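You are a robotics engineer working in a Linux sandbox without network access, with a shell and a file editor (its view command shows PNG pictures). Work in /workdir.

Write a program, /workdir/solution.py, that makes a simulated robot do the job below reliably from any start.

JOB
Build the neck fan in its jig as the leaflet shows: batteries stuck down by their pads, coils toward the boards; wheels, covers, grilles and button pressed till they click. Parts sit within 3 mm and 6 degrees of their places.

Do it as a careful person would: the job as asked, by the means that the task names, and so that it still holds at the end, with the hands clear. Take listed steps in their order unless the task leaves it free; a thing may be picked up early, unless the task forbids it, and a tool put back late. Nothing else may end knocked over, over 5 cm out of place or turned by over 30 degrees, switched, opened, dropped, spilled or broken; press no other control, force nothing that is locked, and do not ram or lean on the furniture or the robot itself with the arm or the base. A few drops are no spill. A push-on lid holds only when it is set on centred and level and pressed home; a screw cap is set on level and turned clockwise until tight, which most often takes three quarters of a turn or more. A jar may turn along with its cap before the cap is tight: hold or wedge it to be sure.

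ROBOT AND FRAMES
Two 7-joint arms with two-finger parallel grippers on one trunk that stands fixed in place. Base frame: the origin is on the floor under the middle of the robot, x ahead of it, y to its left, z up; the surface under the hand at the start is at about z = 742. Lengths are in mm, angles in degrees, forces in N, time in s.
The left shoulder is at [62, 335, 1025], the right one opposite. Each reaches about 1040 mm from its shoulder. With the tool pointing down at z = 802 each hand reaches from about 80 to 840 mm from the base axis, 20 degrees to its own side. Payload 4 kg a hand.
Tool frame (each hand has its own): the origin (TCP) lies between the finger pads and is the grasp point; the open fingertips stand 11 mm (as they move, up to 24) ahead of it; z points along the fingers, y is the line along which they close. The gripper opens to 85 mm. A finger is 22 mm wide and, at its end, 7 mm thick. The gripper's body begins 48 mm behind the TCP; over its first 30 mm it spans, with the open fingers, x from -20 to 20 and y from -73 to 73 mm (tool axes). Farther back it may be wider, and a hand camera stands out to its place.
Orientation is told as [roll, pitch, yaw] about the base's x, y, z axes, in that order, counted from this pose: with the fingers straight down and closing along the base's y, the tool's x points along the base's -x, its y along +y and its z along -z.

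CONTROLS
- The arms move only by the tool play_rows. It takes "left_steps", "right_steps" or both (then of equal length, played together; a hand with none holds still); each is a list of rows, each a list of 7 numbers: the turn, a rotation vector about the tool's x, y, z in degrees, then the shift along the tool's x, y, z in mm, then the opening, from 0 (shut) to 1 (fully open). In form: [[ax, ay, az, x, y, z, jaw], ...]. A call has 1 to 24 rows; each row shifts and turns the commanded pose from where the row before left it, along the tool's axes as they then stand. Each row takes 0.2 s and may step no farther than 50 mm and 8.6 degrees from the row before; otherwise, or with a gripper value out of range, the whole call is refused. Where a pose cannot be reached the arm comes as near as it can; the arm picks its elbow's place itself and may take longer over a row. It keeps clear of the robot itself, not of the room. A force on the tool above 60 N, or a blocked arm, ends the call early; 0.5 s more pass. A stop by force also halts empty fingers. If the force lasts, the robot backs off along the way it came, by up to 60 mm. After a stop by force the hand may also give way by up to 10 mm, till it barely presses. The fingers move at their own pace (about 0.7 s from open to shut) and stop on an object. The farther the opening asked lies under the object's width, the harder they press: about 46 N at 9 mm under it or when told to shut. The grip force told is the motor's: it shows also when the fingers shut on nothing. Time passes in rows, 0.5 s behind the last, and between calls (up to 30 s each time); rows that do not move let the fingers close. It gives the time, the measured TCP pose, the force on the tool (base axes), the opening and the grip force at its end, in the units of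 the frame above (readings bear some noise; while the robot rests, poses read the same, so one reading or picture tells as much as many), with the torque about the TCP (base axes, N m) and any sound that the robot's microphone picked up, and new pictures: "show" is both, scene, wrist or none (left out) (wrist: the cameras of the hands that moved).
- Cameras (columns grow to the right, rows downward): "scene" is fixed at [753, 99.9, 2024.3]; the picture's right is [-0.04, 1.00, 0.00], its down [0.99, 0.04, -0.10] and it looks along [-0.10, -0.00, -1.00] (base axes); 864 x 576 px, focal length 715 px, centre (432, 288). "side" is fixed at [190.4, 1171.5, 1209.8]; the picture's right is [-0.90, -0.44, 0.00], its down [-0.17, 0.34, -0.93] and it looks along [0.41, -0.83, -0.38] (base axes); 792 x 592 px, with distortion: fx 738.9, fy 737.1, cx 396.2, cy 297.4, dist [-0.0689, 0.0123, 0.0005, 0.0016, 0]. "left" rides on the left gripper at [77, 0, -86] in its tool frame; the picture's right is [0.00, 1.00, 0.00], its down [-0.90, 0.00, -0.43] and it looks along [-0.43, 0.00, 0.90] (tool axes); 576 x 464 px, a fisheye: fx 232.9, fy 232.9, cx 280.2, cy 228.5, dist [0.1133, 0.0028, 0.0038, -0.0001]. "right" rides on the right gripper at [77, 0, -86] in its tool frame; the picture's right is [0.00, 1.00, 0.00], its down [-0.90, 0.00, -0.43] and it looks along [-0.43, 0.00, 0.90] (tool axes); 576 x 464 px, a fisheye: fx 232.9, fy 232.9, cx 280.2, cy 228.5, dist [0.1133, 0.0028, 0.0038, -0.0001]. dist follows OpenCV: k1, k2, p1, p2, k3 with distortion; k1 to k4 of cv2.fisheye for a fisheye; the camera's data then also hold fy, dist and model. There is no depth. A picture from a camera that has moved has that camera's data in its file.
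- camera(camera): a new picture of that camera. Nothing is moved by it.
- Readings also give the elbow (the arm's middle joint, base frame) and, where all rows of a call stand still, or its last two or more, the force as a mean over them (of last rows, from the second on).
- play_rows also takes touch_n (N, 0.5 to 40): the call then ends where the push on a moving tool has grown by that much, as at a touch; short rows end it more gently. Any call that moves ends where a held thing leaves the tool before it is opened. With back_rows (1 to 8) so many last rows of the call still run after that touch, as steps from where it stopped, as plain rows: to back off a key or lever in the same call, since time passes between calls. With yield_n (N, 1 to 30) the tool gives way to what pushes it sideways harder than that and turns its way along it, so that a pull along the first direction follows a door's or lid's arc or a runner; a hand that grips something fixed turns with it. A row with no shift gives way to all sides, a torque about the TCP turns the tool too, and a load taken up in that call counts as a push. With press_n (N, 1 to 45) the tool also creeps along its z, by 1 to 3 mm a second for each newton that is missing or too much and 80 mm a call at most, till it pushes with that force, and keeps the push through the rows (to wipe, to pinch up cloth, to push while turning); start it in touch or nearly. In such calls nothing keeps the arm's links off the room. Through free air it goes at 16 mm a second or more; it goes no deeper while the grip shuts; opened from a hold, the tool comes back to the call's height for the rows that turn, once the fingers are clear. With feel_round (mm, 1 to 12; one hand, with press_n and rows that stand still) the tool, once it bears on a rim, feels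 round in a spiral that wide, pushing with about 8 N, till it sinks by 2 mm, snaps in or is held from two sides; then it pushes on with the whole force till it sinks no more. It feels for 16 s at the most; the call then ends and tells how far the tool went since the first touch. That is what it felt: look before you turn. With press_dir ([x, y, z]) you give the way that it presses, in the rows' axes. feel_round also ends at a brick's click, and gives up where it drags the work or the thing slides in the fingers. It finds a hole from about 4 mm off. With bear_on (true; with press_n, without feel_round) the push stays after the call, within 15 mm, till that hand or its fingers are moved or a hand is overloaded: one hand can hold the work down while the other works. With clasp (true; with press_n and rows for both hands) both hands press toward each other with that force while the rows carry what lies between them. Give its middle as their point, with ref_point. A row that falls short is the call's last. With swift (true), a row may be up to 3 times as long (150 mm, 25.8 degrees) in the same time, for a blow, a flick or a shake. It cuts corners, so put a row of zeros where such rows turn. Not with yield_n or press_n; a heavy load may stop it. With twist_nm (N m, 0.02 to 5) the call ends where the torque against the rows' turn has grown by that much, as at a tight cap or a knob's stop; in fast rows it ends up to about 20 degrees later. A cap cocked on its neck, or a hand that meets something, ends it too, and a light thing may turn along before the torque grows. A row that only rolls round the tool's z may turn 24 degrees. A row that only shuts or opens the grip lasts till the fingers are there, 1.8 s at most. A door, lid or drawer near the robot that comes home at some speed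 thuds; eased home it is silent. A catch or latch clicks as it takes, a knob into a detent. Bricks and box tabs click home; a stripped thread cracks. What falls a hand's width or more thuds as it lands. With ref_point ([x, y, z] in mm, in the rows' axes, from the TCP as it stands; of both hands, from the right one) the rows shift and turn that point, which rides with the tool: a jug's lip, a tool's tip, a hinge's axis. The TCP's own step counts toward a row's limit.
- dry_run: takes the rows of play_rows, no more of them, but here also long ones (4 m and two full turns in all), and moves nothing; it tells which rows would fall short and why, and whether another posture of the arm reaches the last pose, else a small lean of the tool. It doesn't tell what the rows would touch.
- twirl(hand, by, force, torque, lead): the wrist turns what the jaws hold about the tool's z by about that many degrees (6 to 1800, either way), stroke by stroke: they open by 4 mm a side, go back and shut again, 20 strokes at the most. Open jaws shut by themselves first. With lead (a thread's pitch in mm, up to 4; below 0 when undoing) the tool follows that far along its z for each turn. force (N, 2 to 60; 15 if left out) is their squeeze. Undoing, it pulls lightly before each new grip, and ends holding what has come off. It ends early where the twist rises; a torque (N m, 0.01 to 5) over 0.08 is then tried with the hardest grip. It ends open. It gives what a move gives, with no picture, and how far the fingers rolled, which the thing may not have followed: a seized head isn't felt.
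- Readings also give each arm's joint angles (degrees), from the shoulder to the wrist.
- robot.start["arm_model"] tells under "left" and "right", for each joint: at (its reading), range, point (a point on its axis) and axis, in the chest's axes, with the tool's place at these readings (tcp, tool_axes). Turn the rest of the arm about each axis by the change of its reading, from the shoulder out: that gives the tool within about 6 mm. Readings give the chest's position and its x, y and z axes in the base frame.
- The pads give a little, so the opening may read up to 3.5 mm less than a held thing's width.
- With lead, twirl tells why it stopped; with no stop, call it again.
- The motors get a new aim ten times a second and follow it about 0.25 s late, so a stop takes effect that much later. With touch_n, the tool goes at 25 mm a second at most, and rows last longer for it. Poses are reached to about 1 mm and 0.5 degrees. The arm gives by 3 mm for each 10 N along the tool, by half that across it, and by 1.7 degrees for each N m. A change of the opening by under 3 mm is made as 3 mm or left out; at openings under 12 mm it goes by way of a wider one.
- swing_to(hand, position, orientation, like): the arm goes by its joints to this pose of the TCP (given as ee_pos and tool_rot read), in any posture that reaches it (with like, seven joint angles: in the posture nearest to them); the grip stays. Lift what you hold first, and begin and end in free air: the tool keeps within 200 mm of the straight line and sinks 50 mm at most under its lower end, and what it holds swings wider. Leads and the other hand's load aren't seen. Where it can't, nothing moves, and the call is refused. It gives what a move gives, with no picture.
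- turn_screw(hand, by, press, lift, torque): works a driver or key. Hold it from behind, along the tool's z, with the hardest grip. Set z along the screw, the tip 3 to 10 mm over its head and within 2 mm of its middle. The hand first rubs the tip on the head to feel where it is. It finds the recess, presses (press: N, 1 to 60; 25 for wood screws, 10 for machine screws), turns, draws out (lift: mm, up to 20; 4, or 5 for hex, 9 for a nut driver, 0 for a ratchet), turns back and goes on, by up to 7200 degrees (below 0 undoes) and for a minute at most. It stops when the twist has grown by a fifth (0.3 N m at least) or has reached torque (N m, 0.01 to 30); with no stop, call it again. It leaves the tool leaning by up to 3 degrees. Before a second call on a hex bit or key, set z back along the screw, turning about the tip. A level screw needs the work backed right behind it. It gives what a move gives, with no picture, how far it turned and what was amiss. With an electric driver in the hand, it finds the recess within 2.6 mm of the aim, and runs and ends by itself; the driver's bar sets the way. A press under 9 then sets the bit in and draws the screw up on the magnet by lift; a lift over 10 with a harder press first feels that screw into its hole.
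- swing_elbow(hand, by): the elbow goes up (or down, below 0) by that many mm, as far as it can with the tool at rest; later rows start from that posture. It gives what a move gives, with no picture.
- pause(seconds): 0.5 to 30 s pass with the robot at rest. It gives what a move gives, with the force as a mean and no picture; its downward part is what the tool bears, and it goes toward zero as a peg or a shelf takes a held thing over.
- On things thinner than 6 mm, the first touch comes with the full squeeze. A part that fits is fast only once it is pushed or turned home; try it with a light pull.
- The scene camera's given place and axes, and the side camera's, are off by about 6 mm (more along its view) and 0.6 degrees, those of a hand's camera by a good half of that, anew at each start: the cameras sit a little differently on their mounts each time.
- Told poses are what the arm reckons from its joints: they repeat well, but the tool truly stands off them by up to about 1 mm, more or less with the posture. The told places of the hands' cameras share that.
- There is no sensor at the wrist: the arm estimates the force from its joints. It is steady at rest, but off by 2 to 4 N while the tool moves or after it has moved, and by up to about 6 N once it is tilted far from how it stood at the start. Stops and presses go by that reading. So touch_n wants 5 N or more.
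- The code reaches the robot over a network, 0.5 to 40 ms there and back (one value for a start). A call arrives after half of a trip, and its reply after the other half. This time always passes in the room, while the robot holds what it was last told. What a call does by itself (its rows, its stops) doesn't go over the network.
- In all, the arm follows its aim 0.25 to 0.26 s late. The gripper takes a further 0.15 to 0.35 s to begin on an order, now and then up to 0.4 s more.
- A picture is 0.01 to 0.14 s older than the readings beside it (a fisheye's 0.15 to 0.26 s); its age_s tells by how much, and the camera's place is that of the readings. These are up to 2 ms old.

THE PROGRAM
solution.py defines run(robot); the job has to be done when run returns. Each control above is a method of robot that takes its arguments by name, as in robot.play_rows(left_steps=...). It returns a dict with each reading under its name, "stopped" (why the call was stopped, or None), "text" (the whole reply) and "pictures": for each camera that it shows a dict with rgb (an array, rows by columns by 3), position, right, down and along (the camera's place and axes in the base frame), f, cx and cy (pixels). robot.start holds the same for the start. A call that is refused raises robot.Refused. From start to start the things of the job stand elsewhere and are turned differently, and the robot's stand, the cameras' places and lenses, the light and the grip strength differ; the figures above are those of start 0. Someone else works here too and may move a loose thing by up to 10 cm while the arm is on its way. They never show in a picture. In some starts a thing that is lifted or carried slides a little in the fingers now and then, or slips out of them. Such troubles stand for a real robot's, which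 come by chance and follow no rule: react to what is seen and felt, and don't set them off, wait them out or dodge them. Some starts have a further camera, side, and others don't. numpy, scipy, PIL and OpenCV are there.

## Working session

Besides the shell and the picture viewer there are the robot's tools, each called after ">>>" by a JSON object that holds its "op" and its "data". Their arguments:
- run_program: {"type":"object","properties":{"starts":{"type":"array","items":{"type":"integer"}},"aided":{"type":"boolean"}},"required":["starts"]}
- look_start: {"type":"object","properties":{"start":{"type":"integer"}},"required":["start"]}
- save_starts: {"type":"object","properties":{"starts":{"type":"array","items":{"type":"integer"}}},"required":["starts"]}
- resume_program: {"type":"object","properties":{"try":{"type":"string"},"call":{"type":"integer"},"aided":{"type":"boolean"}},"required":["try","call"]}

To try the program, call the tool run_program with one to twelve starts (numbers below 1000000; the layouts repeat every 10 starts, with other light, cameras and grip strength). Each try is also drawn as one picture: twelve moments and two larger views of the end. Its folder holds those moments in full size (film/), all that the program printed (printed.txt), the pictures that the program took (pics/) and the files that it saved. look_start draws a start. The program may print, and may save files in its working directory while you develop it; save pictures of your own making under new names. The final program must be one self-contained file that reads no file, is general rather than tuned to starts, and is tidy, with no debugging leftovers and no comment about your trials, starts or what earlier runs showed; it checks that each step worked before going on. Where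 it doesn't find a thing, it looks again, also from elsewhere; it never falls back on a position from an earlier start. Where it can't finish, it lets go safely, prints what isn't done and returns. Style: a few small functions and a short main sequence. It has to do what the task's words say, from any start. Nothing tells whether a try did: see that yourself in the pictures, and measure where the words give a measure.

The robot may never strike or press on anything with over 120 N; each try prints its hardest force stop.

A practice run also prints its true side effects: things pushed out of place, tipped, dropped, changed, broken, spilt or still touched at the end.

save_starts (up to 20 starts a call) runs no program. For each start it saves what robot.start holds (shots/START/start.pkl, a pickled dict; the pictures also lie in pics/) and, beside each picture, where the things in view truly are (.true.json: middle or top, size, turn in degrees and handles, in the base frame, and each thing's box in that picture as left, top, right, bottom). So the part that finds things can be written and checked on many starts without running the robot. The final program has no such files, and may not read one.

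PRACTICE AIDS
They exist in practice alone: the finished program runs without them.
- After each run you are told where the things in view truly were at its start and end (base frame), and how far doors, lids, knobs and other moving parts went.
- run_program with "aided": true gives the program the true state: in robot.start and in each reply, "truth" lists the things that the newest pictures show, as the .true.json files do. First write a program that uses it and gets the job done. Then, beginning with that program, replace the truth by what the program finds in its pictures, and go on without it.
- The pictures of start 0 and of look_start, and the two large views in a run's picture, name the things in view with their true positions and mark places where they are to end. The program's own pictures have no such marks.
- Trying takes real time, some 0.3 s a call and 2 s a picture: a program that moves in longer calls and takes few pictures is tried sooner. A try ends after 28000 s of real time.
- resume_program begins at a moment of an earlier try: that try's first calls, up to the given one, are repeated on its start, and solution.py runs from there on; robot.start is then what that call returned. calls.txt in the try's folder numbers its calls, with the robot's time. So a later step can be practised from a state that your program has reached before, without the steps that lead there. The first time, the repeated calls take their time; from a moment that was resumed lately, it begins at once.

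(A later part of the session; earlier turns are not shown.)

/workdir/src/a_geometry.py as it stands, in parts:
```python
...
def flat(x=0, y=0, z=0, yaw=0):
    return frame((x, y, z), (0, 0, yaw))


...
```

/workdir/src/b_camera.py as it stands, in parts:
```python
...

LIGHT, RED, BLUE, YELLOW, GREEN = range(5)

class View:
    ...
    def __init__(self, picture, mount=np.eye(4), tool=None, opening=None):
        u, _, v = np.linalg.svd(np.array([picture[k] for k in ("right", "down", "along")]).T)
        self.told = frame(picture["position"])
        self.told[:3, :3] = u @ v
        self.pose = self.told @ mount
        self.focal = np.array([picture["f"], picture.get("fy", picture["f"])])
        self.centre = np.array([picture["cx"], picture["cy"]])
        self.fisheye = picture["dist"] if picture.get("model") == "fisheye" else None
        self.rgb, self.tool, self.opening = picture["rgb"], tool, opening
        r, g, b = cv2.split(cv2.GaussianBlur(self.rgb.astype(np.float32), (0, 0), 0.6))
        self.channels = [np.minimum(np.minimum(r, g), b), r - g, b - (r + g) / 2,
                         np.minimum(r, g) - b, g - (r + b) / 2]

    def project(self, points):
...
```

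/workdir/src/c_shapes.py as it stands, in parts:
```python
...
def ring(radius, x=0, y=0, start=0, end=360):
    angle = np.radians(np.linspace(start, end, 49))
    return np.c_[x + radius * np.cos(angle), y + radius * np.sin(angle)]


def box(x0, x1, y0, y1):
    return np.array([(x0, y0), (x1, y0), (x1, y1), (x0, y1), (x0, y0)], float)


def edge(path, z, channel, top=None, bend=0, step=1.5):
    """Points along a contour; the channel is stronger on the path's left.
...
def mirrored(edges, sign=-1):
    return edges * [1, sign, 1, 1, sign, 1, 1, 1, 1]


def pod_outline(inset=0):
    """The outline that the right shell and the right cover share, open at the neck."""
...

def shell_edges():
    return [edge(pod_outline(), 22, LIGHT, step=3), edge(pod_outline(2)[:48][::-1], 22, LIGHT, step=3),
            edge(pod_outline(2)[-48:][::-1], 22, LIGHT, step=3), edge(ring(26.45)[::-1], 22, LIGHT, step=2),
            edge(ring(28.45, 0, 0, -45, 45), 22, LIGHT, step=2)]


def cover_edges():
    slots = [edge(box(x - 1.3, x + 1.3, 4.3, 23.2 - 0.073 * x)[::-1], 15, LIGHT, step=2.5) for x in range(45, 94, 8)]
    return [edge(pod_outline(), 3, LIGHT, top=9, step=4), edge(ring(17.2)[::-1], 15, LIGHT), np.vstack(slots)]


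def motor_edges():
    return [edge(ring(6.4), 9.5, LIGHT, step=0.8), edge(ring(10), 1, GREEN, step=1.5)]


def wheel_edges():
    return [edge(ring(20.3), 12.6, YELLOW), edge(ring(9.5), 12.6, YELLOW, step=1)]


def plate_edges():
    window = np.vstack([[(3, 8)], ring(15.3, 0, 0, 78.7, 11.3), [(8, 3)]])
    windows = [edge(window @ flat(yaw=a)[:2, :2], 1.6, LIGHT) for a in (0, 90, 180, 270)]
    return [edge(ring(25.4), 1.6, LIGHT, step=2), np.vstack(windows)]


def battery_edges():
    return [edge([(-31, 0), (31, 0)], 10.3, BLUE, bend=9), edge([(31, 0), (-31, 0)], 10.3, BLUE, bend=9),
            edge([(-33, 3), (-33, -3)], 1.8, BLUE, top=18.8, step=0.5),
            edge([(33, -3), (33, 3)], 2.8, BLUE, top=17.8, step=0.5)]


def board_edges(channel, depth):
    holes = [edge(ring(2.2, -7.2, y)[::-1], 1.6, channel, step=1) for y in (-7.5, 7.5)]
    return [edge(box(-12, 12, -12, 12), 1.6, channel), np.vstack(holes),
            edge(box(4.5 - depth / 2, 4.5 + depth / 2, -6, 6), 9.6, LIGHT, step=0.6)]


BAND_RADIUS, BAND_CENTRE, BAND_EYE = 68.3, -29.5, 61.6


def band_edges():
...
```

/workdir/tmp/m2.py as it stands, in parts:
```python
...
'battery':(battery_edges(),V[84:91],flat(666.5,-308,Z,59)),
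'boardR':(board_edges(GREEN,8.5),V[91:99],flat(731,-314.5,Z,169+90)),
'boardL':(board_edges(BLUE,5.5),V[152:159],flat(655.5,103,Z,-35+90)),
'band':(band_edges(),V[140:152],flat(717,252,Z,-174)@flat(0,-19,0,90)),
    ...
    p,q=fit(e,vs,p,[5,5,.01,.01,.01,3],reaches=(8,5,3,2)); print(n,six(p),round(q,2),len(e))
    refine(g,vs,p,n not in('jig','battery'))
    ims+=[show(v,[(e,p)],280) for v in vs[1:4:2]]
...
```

View /workdir/tmp/b.png

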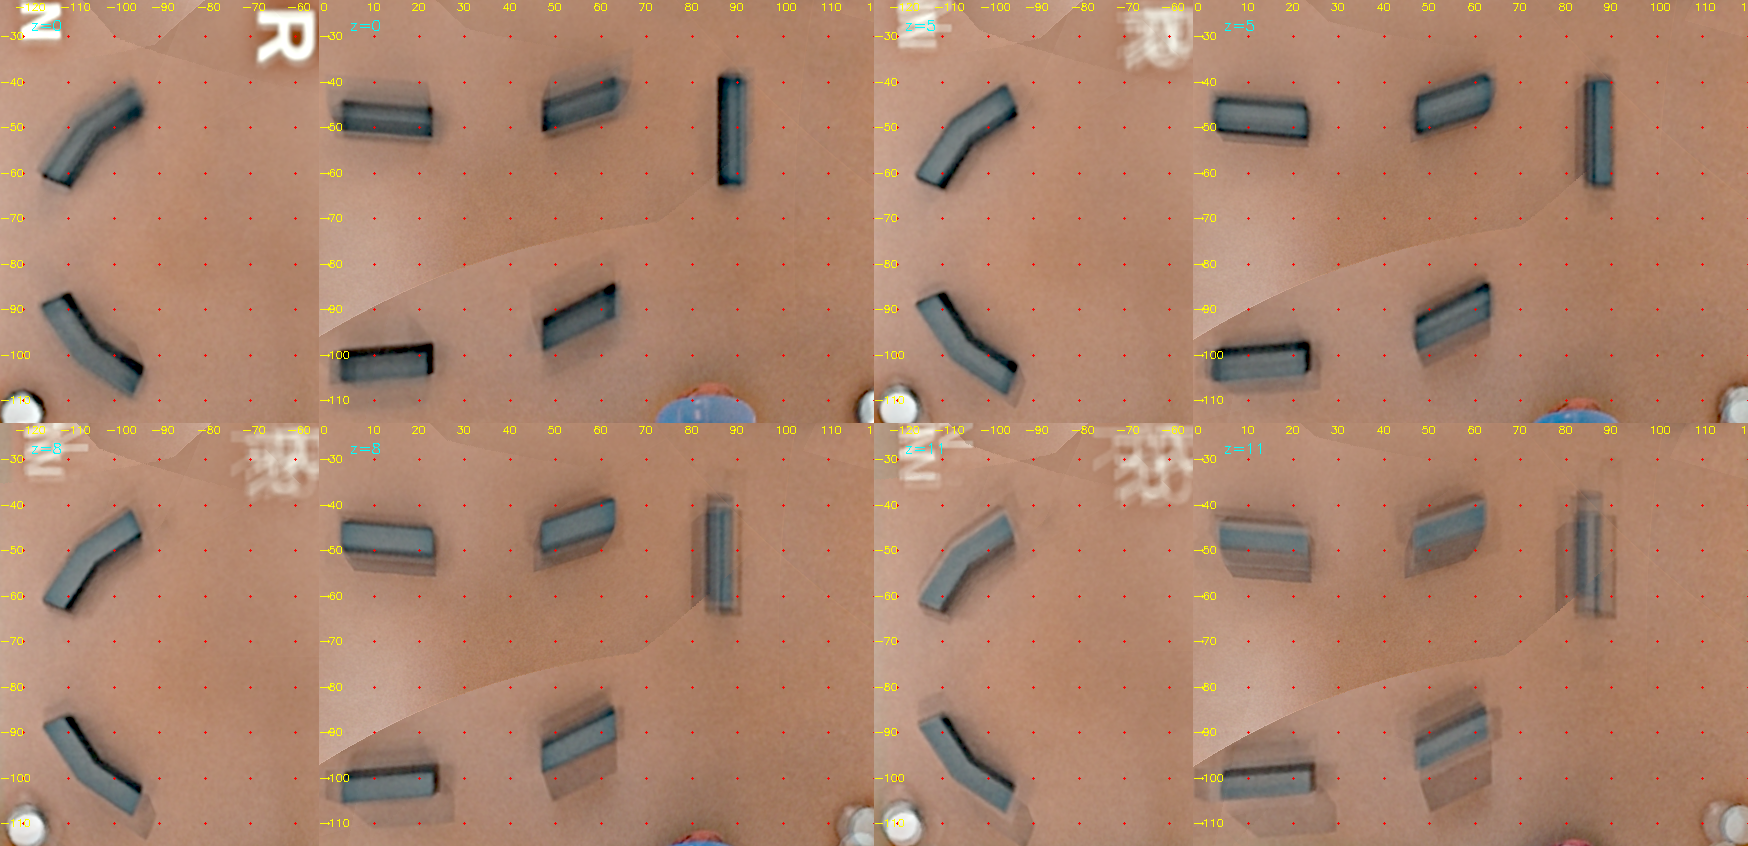

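```bash
cd /workdir && python3 - <<'E'
def sub(f,*pairs):
    s=open(f).read()
    for a,b in pairs:
        assert a in s,a
        s=s.replace(a,b)
    open(f,'w').write(s)
sub('src/b_camera.py',("LIGHT, RED, BLUE, YELLOW, GREEN = range(5)","LIGHT, DARK, PALE, RED, BLUE, YELLOW, GREEN, LIME = range(8)"),
("""        self.channels = [np.minimum(np.minimum(r, g), b), r - g, b - (r + g) / 2,
                         np.minimum(r, g) - b, g - (r + b) / 2]
""","""        low, high = np.min([r, g, b], axis=0), np.max([r, g, b], axis=0)
        self.channels = [low, -high, 200 * low / (high + 10), r - 2 * g + b, b - (r + g) / 2,
                         np.minimum(r, g) - b, g - r, 2 * (g - b)]
"""))
s=open('src/c_shapes.py').read()
s=s[:s.index('def shell_edges')]+'''def shell_edges():
    inside = pod_outline(2.15)[::-1]
    return [edge(pod_outline(), 22, LIGHT, step=3), edge(inside[:48], 22, LIGHT, step=3),
            edge(inside[-48:], 22, LIGHT, step=3), edge(ring(26.4)[::-1], 21.8, LIGHT, step=2),
            edge(ring(28.45, 0, 0, -45, 45), 21.5, LIGHT, step=2)]


def cover_edges():
    slots = [edge(box(x - 1.25, x + 1.25, 4, 22.9 - 0.073 * x)[::-1], 15, LIGHT, step=2.5) for x in range(45, 94, 8)]
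    return [edge(pod_outline(0.25), 3, LIGHT, top=11, step=4), edge(ring(17.25)[::-1], 14.9, LIGHT), np.vstack(slots)]


def motor_edges():
    return [edge(ring(7), 9.2, PALE, step=0.8), edge(ring(10), 1, GREEN, step=1.5)]


def wheel_edges():
    return [edge(ring(20.7), 12.6, YELLOW), edge(ring(9.5), 12.6, YELLOW, step=1)]


def plate_edges():
    window = np.vstack([[(3, 8)], ring(15.4, 0, 0, 78.7, 11.3), [(8, 3)]])
    windows = [edge(window @ flat(yaw=a)[:2, :2], 1.4, LIGHT) for a in (0, 90, 180, 270)]
    return [edge(ring(25.4), 1.3, LIGHT, step=2), np.vstack(windows)]


def battery_edges():
    return [edge([(-31, 0), (31, 0)], 10.3, BLUE, bend=9), edge([(31, 0), (-31, 0)], 10.3, BLUE, bend=9),
            edge([(-33.9, 3), (-33.9, -3)], 2, BLUE, top=18, step=0.5),
            edge([(33.9, -3), (33.9, 3)], 4, BLUE, top=18, step=0.5)]


def board_edges(channel, near, far):
    holes = [edge(ring(2, -7.1, y)[::-1], 1.6, channel, step=1) for y in (-7.5, 7.5)]
    return [edge(box(-12, 12, -12, 12), 1.6, channel), np.vstack(holes),
            edge(box(near, far, -6, 6), 9.6, LIGHT, step=0.6)]


BAND_RADIUS, BAND_CENTRE, BAND_EYE = 68.3, -29.5, 61.6


def band_arc(offset, half_angle):
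    return ring(BAND_RADIUS + offset, BAND_CENTRE, 0, -half_angle, half_angle)


def band_edges():
    eye, hole = edge(ring(8, 0, BAND_EYE, 45, 265), 12, LIGHT), edge(ring(3.3, 0, BAND_EYE)[::-1], 11, LIGHT, step=1)
    return [edge(band_arc(2, 55), 6, PALE, bend=6, step=2.5), edge(band_arc(-2, -55), 6, PALE, bend=6, step=2.5),
            np.vstack([eye, mirrored(eye)]), np.vstack([hole, mirrored(hole)])]


def grille_edges(channel):
    return [edge(ring(21), 3.2, channel, top=8.2)]


def button_edges():
    return [edge(ring(6.5), 0.8, RED, top=10, step=0.7)]


def jig_edges():
    stops = [[(2.8, 99.0), (22.8, 97.3), (22.8, 104.2), (2.8, 105.8)],
             [(2.8, 44.2), (22.8, 45.8), (22.8, 52.7), (2.8, 51.0)],
             [(47.3, 92.6), (63.3, 84.4), (63.3, 91.3), (47.3, 99.3)],
             [(47.3, 44.4), (63.3, 39.4), (63.3, 46.0), (47.3, 51.2)],
             [(-109.7, 86.3), (-103, 96), (-93.4, 102.6), (-95.8, 108.4), (-107.3, 100.3), (-115.4, 88.7)],
             [(-115.4, 61.3), (-107.3, 49.7), (-95.8, 41.6), (-93.4, 47.4), (-103, 54), (-109.7, 63.7)]]
    half = [edge(stop + stop[:1], 0, DARK, top=8.5, step=3) for stop in stops]
    half.append(edge(box(85.8, 91.8, 39, 63), 0, DARK, top=3.5, step=3))
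    return [edge(box(-131.8, 131.8, -124.2, 124.2), 0, RED, step=4),
            edge(box(100, 118, -14, 14), 0, DARK, top=4.5, step=3), *[np.vstack([e, mirrored(e)]) for e in half]]


'''
open('src/c_shapes.py','w').write(s)
sub('tmp/m2.py',("board_edges(GREEN,8.5)","board_edges(LIME,.8,9.4)"),("board_edges(BLUE,5.5)","board_edges(BLUE,1,6.5)"),("n not in('jig','battery')","n not in('battery',)"))
E
cat > ed.py <<'E'
def sub(f,*pairs):
    f='/workdir/src/'+f if '/' not in f else f
    s=open(f).read()
    for a,b in pairs:
        assert s.count(a)==1,(s.count(a),a)
        s=s.replace(a,b)
    open(f,'w').write(s)
def block(f,start,end,new):
    f='/workdir/src/'+f; s=open(f).read(); a=s.index(start); b=s.index(end,a+1) if end else len(s)
    open(f,'w').write(s[:a]+new+s[b:])
E
python3 tmp/m2.py jig motor motorL boardR band| cut -c1-110
```

```text
jig [651.04 -67.71 754.96   0.03  -0.05   3.12] 0.7 547
  g0 at [-129.8 -124.2    0. ] dn,dzb,dzt,dx,dy [ 0.27 -0.78 -0.    0.26  0.08] med 0.39 w 0.97
  g1 at [101.48 -14.     2.25] dn,dzb,dzt,dx,dy [-0.05  0.48  0.72  0.06 -0.02] med 0.41 w 1.0
  g2 at [ 4.29 98.87  4.25] dn,dzb,dzt,dx,dy [-0.04 -0.08  0.36  0.27  0.05] med 0.42 w 0.99
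  g3 at [ 4.29 44.32  4.25] dn,dzb,dzt,dx,dy [-0.07 -0.36  0.16  0.25  0.17] med 0.77 w 0.99
  g4 at [48.68 91.89  4.25] dn,dzb,dzt,dx,dy [ 0.08 -0.24  0.52 -0.29 -0.  ] med 0.49 w 1.0
  g5 at [48.7  43.96  4.25] dn,dzb,dzt,dx,dy [ 0.13 -0.3  -0.57 -0.33  0.08] med 0.66 w 1.0
  g6 at [-108.83   87.56    4.25] dn,dzb,dzt,dx,dy [ 0.21 -0.12  0.34 -0.31  0.05] med 0.38 w 1.0
  g7 at [-114.53   60.05    4.25] dn,dzb,dzt,dx,dy [ 0.26 -0.21  0.18 -0.6  -0.01] med 0.43 w 0.99
  g8 at [87.3  39.    1.75] dn,dzb,dzt,dx,dy [-0.38 -0.15  0.11 -0.44  0.11] med 0.37 w 1.0
motor [ 606.59 -470.07  742.99   -0.      0.     -0.06] 0.4 97
  g0 at [6.97 0.4  9.2 ] dn,dzb,dzt,dx,dy [-0.08 -1.94  0.    0.1   0.15] med 0.41 w 1.0
  g1 at [9.95 0.75 1.  ] dn,dzb,dzt,dx,dy [-0.07  0.36 -0.   -0.12 -0.18] med 0.44 w 0.13
motorL [627.38 367.36 743.     0.     0.     0.01] 0.46 97
  g0 at [6.97 0.4  9.2 ] dn,dzb,dzt,dx,dy [-0.01 -1.05 -0.    0.04  0.03] med 0.39 w 1.0
  g1 at [9.95 0.75 1.  ] dn,dzb,dzt,dx,dy [-0.28  0.4   0.   -0.13  0.05] med 0.31 w 0.18
boardR [ 730.94 -314.05  742.99   -0.      0.   -101.16] 0.78 159
  g0 at [-11.25 -12.     1.6 ] dn,dzb,dzt,dx,dy [ 0.07 -0.47 -0.   -0.17  0.02] med 0.37 w 0.7
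  g1 at [-5.16 -7.98  1.6 ] dn,dzb,dzt,dx,dy [ 0.04 -0.35  0.   -0.1  -0.09] med 0.34 w 0.94
  g2 at [ 1.1 -6.   9.6] dn,dzb,dzt,dx,dy [ 0.06 -0.51 -0.   -0.03 -0.02] med 0.31 w 1.0
band [714.78 270.96 743.01   0.    -0.   -84.28] 0.77 187
  g0 at [ 11.83 -56.85   6.  ] dn,dzb,dzt,dx,dy [-8.23  0.35  4.93  3.31  0.05] med 0.36 w 1.0
  g1 at [ 9.54 53.57  6.  ] dn,dzb,dzt,dx,dy [-0.54  0.23  2.77  2.76 -0.16] med 0.32 w 1.0
  g2 at [ 5.09 67.77 12.  ] dn,dzb,dzt,dx,dy [-0.01  0.03 -0.   -0.03 -0.01] med 0.22 w 1.0
  g3 at [ 3.26 61.11 11.  ] dn,dzb,dzt,dx,dy [-0.02 -0.02  0.   -0.06 -0.04] med 0.28 w 1.0
```

```bash
cd /workdir && ls -la . src tmp | head -150
```

```text
.:
total 72
drwxr-xr-x  8 agent agent 4096 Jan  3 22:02 .
drwxr-xr-x 22 root  root  4096 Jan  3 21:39 ..
-rw-r--r--  1 agent agent 2986 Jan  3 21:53 ba.py
-rw-r--r--  1 agent agent 1574 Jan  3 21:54 d13.py
-rw-r--r--  1 agent agent 2270 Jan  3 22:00 dev.py
-rw-r--r--  1 agent agent  369 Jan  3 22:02 ed.py
-rw-r--r--  1 agent agent 2041 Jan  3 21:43 geo.py
-rw-r--r--  1 agent agent 2106 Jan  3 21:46 mv.py
drwxr-xr-x  2 agent agent 4096 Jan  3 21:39 pics
drwxr-xr-x  6 agent agent 4096 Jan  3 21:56 runs
drwxr-xr-x 22 agent agent 4096 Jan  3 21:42 shots
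-rw-r--r--  1 agent agent 5767 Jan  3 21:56 solution.py
drwxr-xr-x  2 agent agent 4096 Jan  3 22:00 src
drwxr-xr-x  3 agent agent 4096 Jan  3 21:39 start0
drwxr-xr-x  2 agent agent 4096 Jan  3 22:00 tmp
-rw-r--r--  1 agent agent 1058 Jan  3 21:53 util.py

src:
total 28
drwxr-xr-x 2 agent agent 4096 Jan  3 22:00 .
drwxr-xr-x 8 agent agent 4096 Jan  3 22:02 ..
-rw-r--r-- 1 agent agent 1674 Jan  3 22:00 a_geometry.py
-rw-r--r-- 1 agent agent 2989 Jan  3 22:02 b_camera.py
-rw-r--r-- 1 agent agent 5027 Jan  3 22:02 c_shapes.py
-rw-r--r-- 1 agent agent 3805 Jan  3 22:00 d_fit.py

tmp:
total 17560
drwxr-xr-x 2 agent agent    4096 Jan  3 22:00 .
drwxr-xr-x 8 agent agent    4096 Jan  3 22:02 ..
-rw-r--r-- 1 agent agent  847371 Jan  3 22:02 a.png
-rw-r--r-- 1 agent agent 1661143 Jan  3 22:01 b.png
-rw-r--r-- 1 agent agent    1040 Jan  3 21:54 b2.py
-rw-r--r-- 1 agent agent     293 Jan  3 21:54 cal13.pkl
-rw-r--r-- 1 agent agent     987 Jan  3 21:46 cams.py
-rw-r--r-- 1 agent agent 1875400 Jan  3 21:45 l0.png
-rw-r--r-- 1 agent agent 1877767 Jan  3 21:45 l1.png
-rw-r--r-- 1 agent agent     589 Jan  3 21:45 leaf.py
-rw-r--r-- 1 agent agent     581 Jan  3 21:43 lst.py
-rw-r--r-- 1 agent agent 3032137 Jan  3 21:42 m0.png
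-rw-r--r-- 1 agent agent 2568250 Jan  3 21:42 m1.png
-rw-r--r-- 1 agent agent    1682 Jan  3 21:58 m1.py
-rw-r--r-- 1 agent agent 3006020 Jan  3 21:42 m2.png
-rw-r--r-- 1 agent agent    1387 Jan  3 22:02 m2.py
-rw-r--r-- 1 agent agent 3057183 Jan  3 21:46 o.png
-rw-r--r-- 1 agent agent     454 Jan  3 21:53 v.py
```

```bash
cd /workdir && cat src/a_geometry.py src/b_camera.py src/c_shapes.py src/d_fit.py
```

```text
"""Builds the neck fan in its jig, step by step as the leaflet shows.

Lengths are in mm and angles in degrees. Poses are 4 x 4 matrices in the base frame.
"""
import itertools
from dataclasses import dataclass, field

import cv2
import numpy as np
from scipy.ndimage import gaussian_filter1d, map_coordinates
from scipy.spatial.transform import Rotation


class Trouble(Exception):
    """A step did not work."""


# ---------------------------------------------------------------- geometry

def frame(position=(0, 0, 0), turn=(0, 0, 0)):
    """The pose with this origin and this rotation vector."""
    pose = np.eye(4)
    pose[:3, :3] = Rotation.from_rotvec(turn, degrees=True).as_matrix()
    pose[:3, 3] = position
    return pose


def flat(x=0, y=0, z=0, yaw=0):
    return frame((x, y, z), (0, 0, yaw))


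def inverse(pose):
    return np.linalg.inv(pose)


def apply(pose, points):
    return np.asarray(points, float) @ pose[:3, :3].T + pose[:3, 3]


def turn_of(pose):
    return Rotation.from_matrix(pose[:3, :3]).as_rotvec(degrees=True)


def yaw_of(pose):
    return np.degrees(np.arctan2(pose[1, 0] - pose[0, 1], pose[0, 0] + pose[1, 1]))


def tilt_of(pose):
    return np.degrees(np.arccos(np.clip(pose[2, 2], -1, 1)))


def wrap(angle):
    return (angle + 180) % 360 - 180


def length(vectors):
    return np.linalg.norm(vectors, axis=-1)


def unit(vectors):
    return vectors / (length(vectors)[..., None] + 1e-12)


DOWN = frame(turn=(0, 180, 0))  # the tool with its fingers down, closing along y


def tip_reach(opening):
    """How far the fingertips stand ahead of the TCP."""
    return np.sqrt(57.15 ** 2 - (opening / 2 - 5.5) ** 2) - 33.05


# ---------------------------------------------------------------- pictures

LIGHT, DARK, PALE, RED, BLUE, YELLOW, GREEN, LIME = range(8)


class View:
    """A picture with its camera; for a hand camera also with the tool's pose and opening."""

    def __init__(self, picture, mount=np.eye(4), tool=None, opening=None):
        u, _, v = np.linalg.svd(np.array([picture[k] for k in ("right", "down", "along")]).T)
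        self.told = frame(picture["position"])
        self.told[:3, :3] = u @ v
        self.pose = self.told @ mount
        self.focal = np.array([picture["f"], picture.get("fy", picture["f"])])
        self.centre = np.array([picture["cx"], picture["cy"]])
        self.fisheye = picture["dist"] if picture.get("model") == "fisheye" else None
        self.rgb, self.tool, self.opening = picture["rgb"], tool, opening
        r, g, b = cv2.split(cv2.GaussianBlur(self.rgb.astype(np.float32), (0, 0), 0.6))
        low, high = np.min([r, g, b], axis=0), np.max([r, g, b], axis=0)
        self.channels = [low, -high, 200 * low / (high + 10), r - 2 * g + b, b - (r + g) / 2,
                         np.minimum(r, g) - b, g - r, 2 * (g - b)]

    def project(self, points):
        p = (points - self.pose[:3, 3]) @ self.pose[:3, :3]
        if self.fisheye is None:
            return p[..., :2] / p[..., 2:] * self.focal + self.centre
        angle = np.arctan2(length(p[..., :2]), p[..., 2])
        radius = angle * np.polyval([*self.fisheye[::-1], 1], angle ** 2)
        return unit(p[..., :2]) * radius[..., None] * self.focal + self.centre

    def sees(self, points):
        """Which points are in the picture and not behind the camera's own gripper."""
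        pixels = self.project(points)
        seen = np.all((pixels > 3) & (pixels < np.array(self.rgb.shape[1::-1]) - 4), axis=-1)
        if self.tool is None:
            return seen
        seen &= length(pixels - self.centre) < 1.18 * self.focal[0]
        eye = apply(inverse(self.tool), self.pose[:3, 3])
        ray = apply(inverse(self.tool), points) - eye
        half, tip = self.opening / 2, tip_reach(self.opening)
        fingers = [(x, half - 1, half + 9, tip + 1) for x in (11.5, 4, -4, -11)]
        for x, inner, outer, end in fingers + [(11.5, half, half + 17, tip - 12), (15, half - 6, 80, tip - 36),
                                               (20, 0, 80, tip - 57)]:
            share = (x - eye[0]) / np.minimum(ray[..., 0], -1e-6)
            y, z = np.abs(eye[1] + share * ray[..., 1]), eye[2] + share * ray[..., 2]
            seen &= ~((share < 1.01) & (y >= inner) & (y < outer) & (z < end))
        return seen

    def sample(self, channel, pixels):
        """Each row of pixels, read from its own channel."""
        values = np.zeros(pixels.shape[:-1])
        for c in np.unique(channel):
            at = pixels[channel == c]
            values[channel == c] = map_coordinates(self.channels[c], [at[..., 1], at[..., 0]], order=1, mode="nearest")
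        return values


# ---------------------------------------------------------------- shapes
# A part's origin is on its underside and its x points to the neck once it is built in.
# The jig's origin is in the middle of its top.

def ring(radius, x=0, y=0, start=0, end=360):
    angle = np.radians(np.linspace(start, end, 49))
    return np.c_[x + radius * np.cos(angle), y + radius * np.sin(angle)]


def box(x0, x1, y0, y1):
    return np.array([(x0, y0), (x1, y0), (x1, y1), (x0, y1), (x0, y0)], float)


def edge(path, z, channel, top=None, bend=0, step=1.5):
    """Points along a contour; the channel is stronger on the path's left.

    With top it is a wall from z up to there, with bend it is rounded by that radius.
    Rows hold x, y, z, the outward normal, half the wall's height, the bend and the channel.
    """
    path = np.asarray(path, float)
    run = np.r_[0, np.cumsum(length(np.diff(path, axis=0)))]
    count = max(2, round(run[-1] / step))
    at = (np.arange(count) + 0.5) * run[-1] / count
    before, here, after = (np.c_[np.interp(s, run, path[:, 0]), np.interp(s, run, path[:, 1])]
                           for s in (at - 0.7, at, at + 0.7))
    way, one = unit(after - before), np.ones(count)
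    top = z if top is None else top
    return np.c_[here, one * (z + top) / 2, way[:, 1], -way[:, 0], 0 * one,
                 one * (top - z) / 2, one * bend, one * channel]


def mirrored(edges, sign=-1):
    return edges * [1, sign, 1, 1, sign, 1, 1, 1, 1]


def pod_outline(inset=0):
    """The outline that the right shell and the right cover share, open at the neck."""
    x = np.linspace(2, 167, 56)
    middle = 0.0066 * np.maximum(x - 106.8, 0) ** 2
    half = np.interp(x, [0, 20, 40, 60, 100, 120, 167.5], [28.45, 27.7, 26.85, 25.55, 22.4, 20.75, 15.9])
    half -= inset * np.hypot(1, np.gradient(middle, x))
    return np.vstack([np.c_[x, middle + half][::-1], ring(28.45 - inset, 0, 0, 90, 270), np.c_[x, middle - half]])


def shell_edges():
    inside = pod_outline(2.15)[::-1]
    return [edge(pod_outline(), 22, LIGHT, step=3), edge(inside[:48], 22, LIGHT, step=3),
            edge(inside[-48:], 22, LIGHT, step=3), edge(ring(26.4)[::-1], 21.8, LIGHT, step=2),
            edge(ring(28.45, 0, 0, -45, 45), 21.5, LIGHT, step=2)]


def cover_edges():
    slots = [edge(box(x - 1.25, x + 1.25, 4, 22.9 - 0.073 * x)[::-1], 15, LIGHT, step=2.5) for x in range(45, 94, 8)]
    return [edge(pod_outline(0.25), 3, LIGHT, top=11, step=4), edge(ring(17.25)[::-1], 14.9, LIGHT), np.vstack(slots)]


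def motor_edges():
    return [edge(ring(7), 9.2, PALE, step=0.8), edge(ring(10), 1, GREEN, step=1.5)]


def wheel_edges():
    return [edge(ring(20.7), 12.6, YELLOW), edge(ring(9.5), 12.6, YELLOW, step=1)]


def plate_edges():
    window = np.vstack([[(3, 8)], ring(15.4, 0, 0, 78.7, 11.3), [(8, 3)]])
    windows = [edge(window @ flat(yaw=a)[:2, :2], 1.4, LIGHT) for a in (0, 90, 180, 270)]
    return [edge(ring(25.4), 1.3, LIGHT, step=2), np.vstack(windows)]


def battery_edges():
    return [edge([(-31, 0), (31, 0)], 10.3, BLUE, bend=9), edge([(31, 0), (-31, 0)], 10.3, BLUE, bend=9),
            edge([(-33.9, 3), (-33.9, -3)], 2, BLUE, top=18, step=0.5),
            edge([(33.9, -3), (33.9, 3)], 4, BLUE, top=18, step=0.5)]


def board_edges(channel, near, far):
    holes = [edge(ring(2, -7.1, y)[::-1], 1.6, channel, step=1) for y in (-7.5, 7.5)]
    return [edge(box(-12, 12, -12, 12), 1.6, channel), np.vstack(holes),
            edge(box(near, far, -6, 6), 9.6, LIGHT, step=0.6)]


BAND_RADIUS, BAND_CENTRE, BAND_EYE = 68.3, -29.5, 61.6


def band_arc(offset, half_angle):
    return ring(BAND_RADIUS + offset, BAND_CENTRE, 0, -half_angle, half_angle)


def band_edges():
    eye, hole = edge(ring(8, 0, BAND_EYE, 45, 265), 12, LIGHT), edge(ring(3.3, 0, BAND_EYE)[::-1], 11, LIGHT, step=1)
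    return [edge(band_arc(2, 55), 6, PALE, bend=6, step=2.5), edge(band_arc(-2, -55), 6, PALE, bend=6, step=2.5),
            np.vstack([eye, mirrored(eye)]), np.vstack([hole, mirrored(hole)])]


def grille_edges(channel):
    return [edge(ring(21), 3.2, channel, top=8.2)]


def button_edges():
    return [edge(ring(6.5), 0.8, RED, top=10, step=0.7)]


def jig_edges():
    stops = [[(2.8, 99.0), (22.8, 97.3), (22.8, 104.2), (2.8, 105.8)],
             [(2.8, 44.2), (22.8, 45.8), (22.8, 52.7), (2.8, 51.0)],
             [(47.3, 92.6), (63.3, 84.4), (63.3, 91.3), (47.3, 99.3)],
             [(47.3, 44.4), (63.3, 39.4), (63.3, 46.0), (47.3, 51.2)],
             [(-109.7, 86.3), (-103, 96), (-93.4, 102.6), (-95.8, 108.4), (-107.3, 100.3), (-115.4, 88.7)],
             [(-115.4, 61.3), (-107.3, 49.7), (-95.8, 41.6), (-93.4, 47.4), (-103, 54), (-109.7, 63.7)]]
    half = [edge(stop + stop[:1], 0, DARK, top=8.5, step=3) for stop in stops]
    half.append(edge(box(85.8, 91.8, 39, 63), 0, DARK, top=3.5, step=3))
    return [edge(box(-131.8, 131.8, -124.2, 124.2), 0, RED, step=4),
            edge(box(100, 118, -14, 14), 0, DARK, top=4.5, step=3), *[np.vstack([e, mirrored(e)]) for e in half]]


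# ---------------------------------------------------------------- fitting shapes to pictures

def contour(edges, pose, view):
    """The model's points that form its contour from this camera, in the part's axes, and their tangents."""
    points, normal, wall, bend = edges[:, :3], edges[:, 3:6], edges[:, 6], edges[:, 7]
    to_eye = apply(inverse(pose), view.pose[:3, 3]) - points
    across, up = unit(np.c_[to_eye[:, 2], -np.sum(to_eye * normal, axis=1)]).T
    points = points + normal * (bend * across)[:, None] + np.outer(bend * up + wall * np.sign(up), [0, 0, 1])
    return points, np.cross([0, 0, 1], normal)


@dataclass
class Match:
    """Contour points of a model and where one picture shows them."""
    view: View
    points: np.ndarray
    pixels: np.ndarray
    normals: np.ndarray
    weights: np.ndarray

    def misses(self, pose, swell=0):
        return np.sum((self.view.project(apply(pose, self.points)) - self.pixels) * self.normals, axis=1) + swell


def visible_contour(edges, pose, view):
    points, tangents = contour(edges, pose, view)
    seen = view.sees(apply(pose, points))
    pixels = view.project(apply(pose, points[seen]))
    way = unit(view.project(apply(pose, (points + 0.1 * tangents)[seen])) - pixels)
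    return points[seen], pixels, np.c_[-way[:, 1], way[:, 0]], edges[seen, 8].astype(int)


def match(edges, pose, view, reach):
    """Seeks each contour point along its normal, up to reach pixels away."""
    points, pixels, normals, channel = visible_contour(edges, pose, view)
    steps = np.arange(-reach - 1.5, reach + 1.6, 0.5)
    profile = view.sample(channel, pixels[:, None] + steps[:, None] * normals[:, None])
    drop = -2 * gaussian_filter1d(profile, 1.2, axis=1, order=1, mode="nearest")
    peaks = np.where((drop >= np.roll(drop, 1, 1)) & (drop > np.roll(drop, -1, 1)), drop, 0)
    best = np.argmax((peaks * np.exp(-(steps / reach) ** 2))[:, 2:-2], axis=1) + 2
    a, b, c = (drop[np.arange(len(best)), best + k] for k in (-1, 0, 1))
    shift = steps[best] + np.clip(0.25 * (c - a) / np.maximum(2 * b - a - c, 1e-6), -0.5, 0.5)
    weights = np.clip((peaks[np.arange(len(best)), best] - 2) / 8, 0, 1)
    return Match(view, points, pixels + shift[:, None] * normals, normals, weights)


def solve(misses, weights, x, spread, scale):
    """Least squares in which misses far above scale count little and x is held to within spread of zero."""
    for _ in range(2):
        now = misses(x)
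        slopes = np.array([(misses(x + nudge) - now) / 1e-3 for nudge in np.eye(len(x)) * 1e-3]).T
        step = np.zeros(len(x))
        for _ in range(8):
            trust = weights / (max(scale, 0.7) ** 2 * (1 + ((now + slopes @ step) / scale) ** 2))
            step = -np.linalg.solve(slopes.T * trust @ slopes + np.diag(spread ** -2.0),
                                    slopes.T * trust @ now + x / spread ** 2)
        x = x + step
    return x


def fit(edges, views, pose, spread, prior=None, reaches=(5, 3, 2)):
    """Fits a model's pose to pictures; returns it with the share of its contour that was found.

    spread is how far it may be from the prior pose: along, then about its own x, y and z.
    """
    prior = pose if prior is None else prior
    start = inverse(prior) @ pose
    x, spread = np.r_[start[:3, 3], turn_of(start), 0], np.r_[spread, 0.15]
    for reach in reaches:
        matches = [match(edges, pose, view, reach) for view in views]
        weights = np.concatenate([m.weights for m in matches])

        def misses(x):
            return np.concatenate([m.misses(prior @ frame(x[:3], x[3:6]), x[6]) for m in matches])

        x = solve(misses, weights, x, spread, reach / 4)
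        pose = prior @ frame(x[:3], x[3:6])
    return pose, np.sum(weights * (np.abs(misses(x)) < 1)) / max(len(weights), 20)
```

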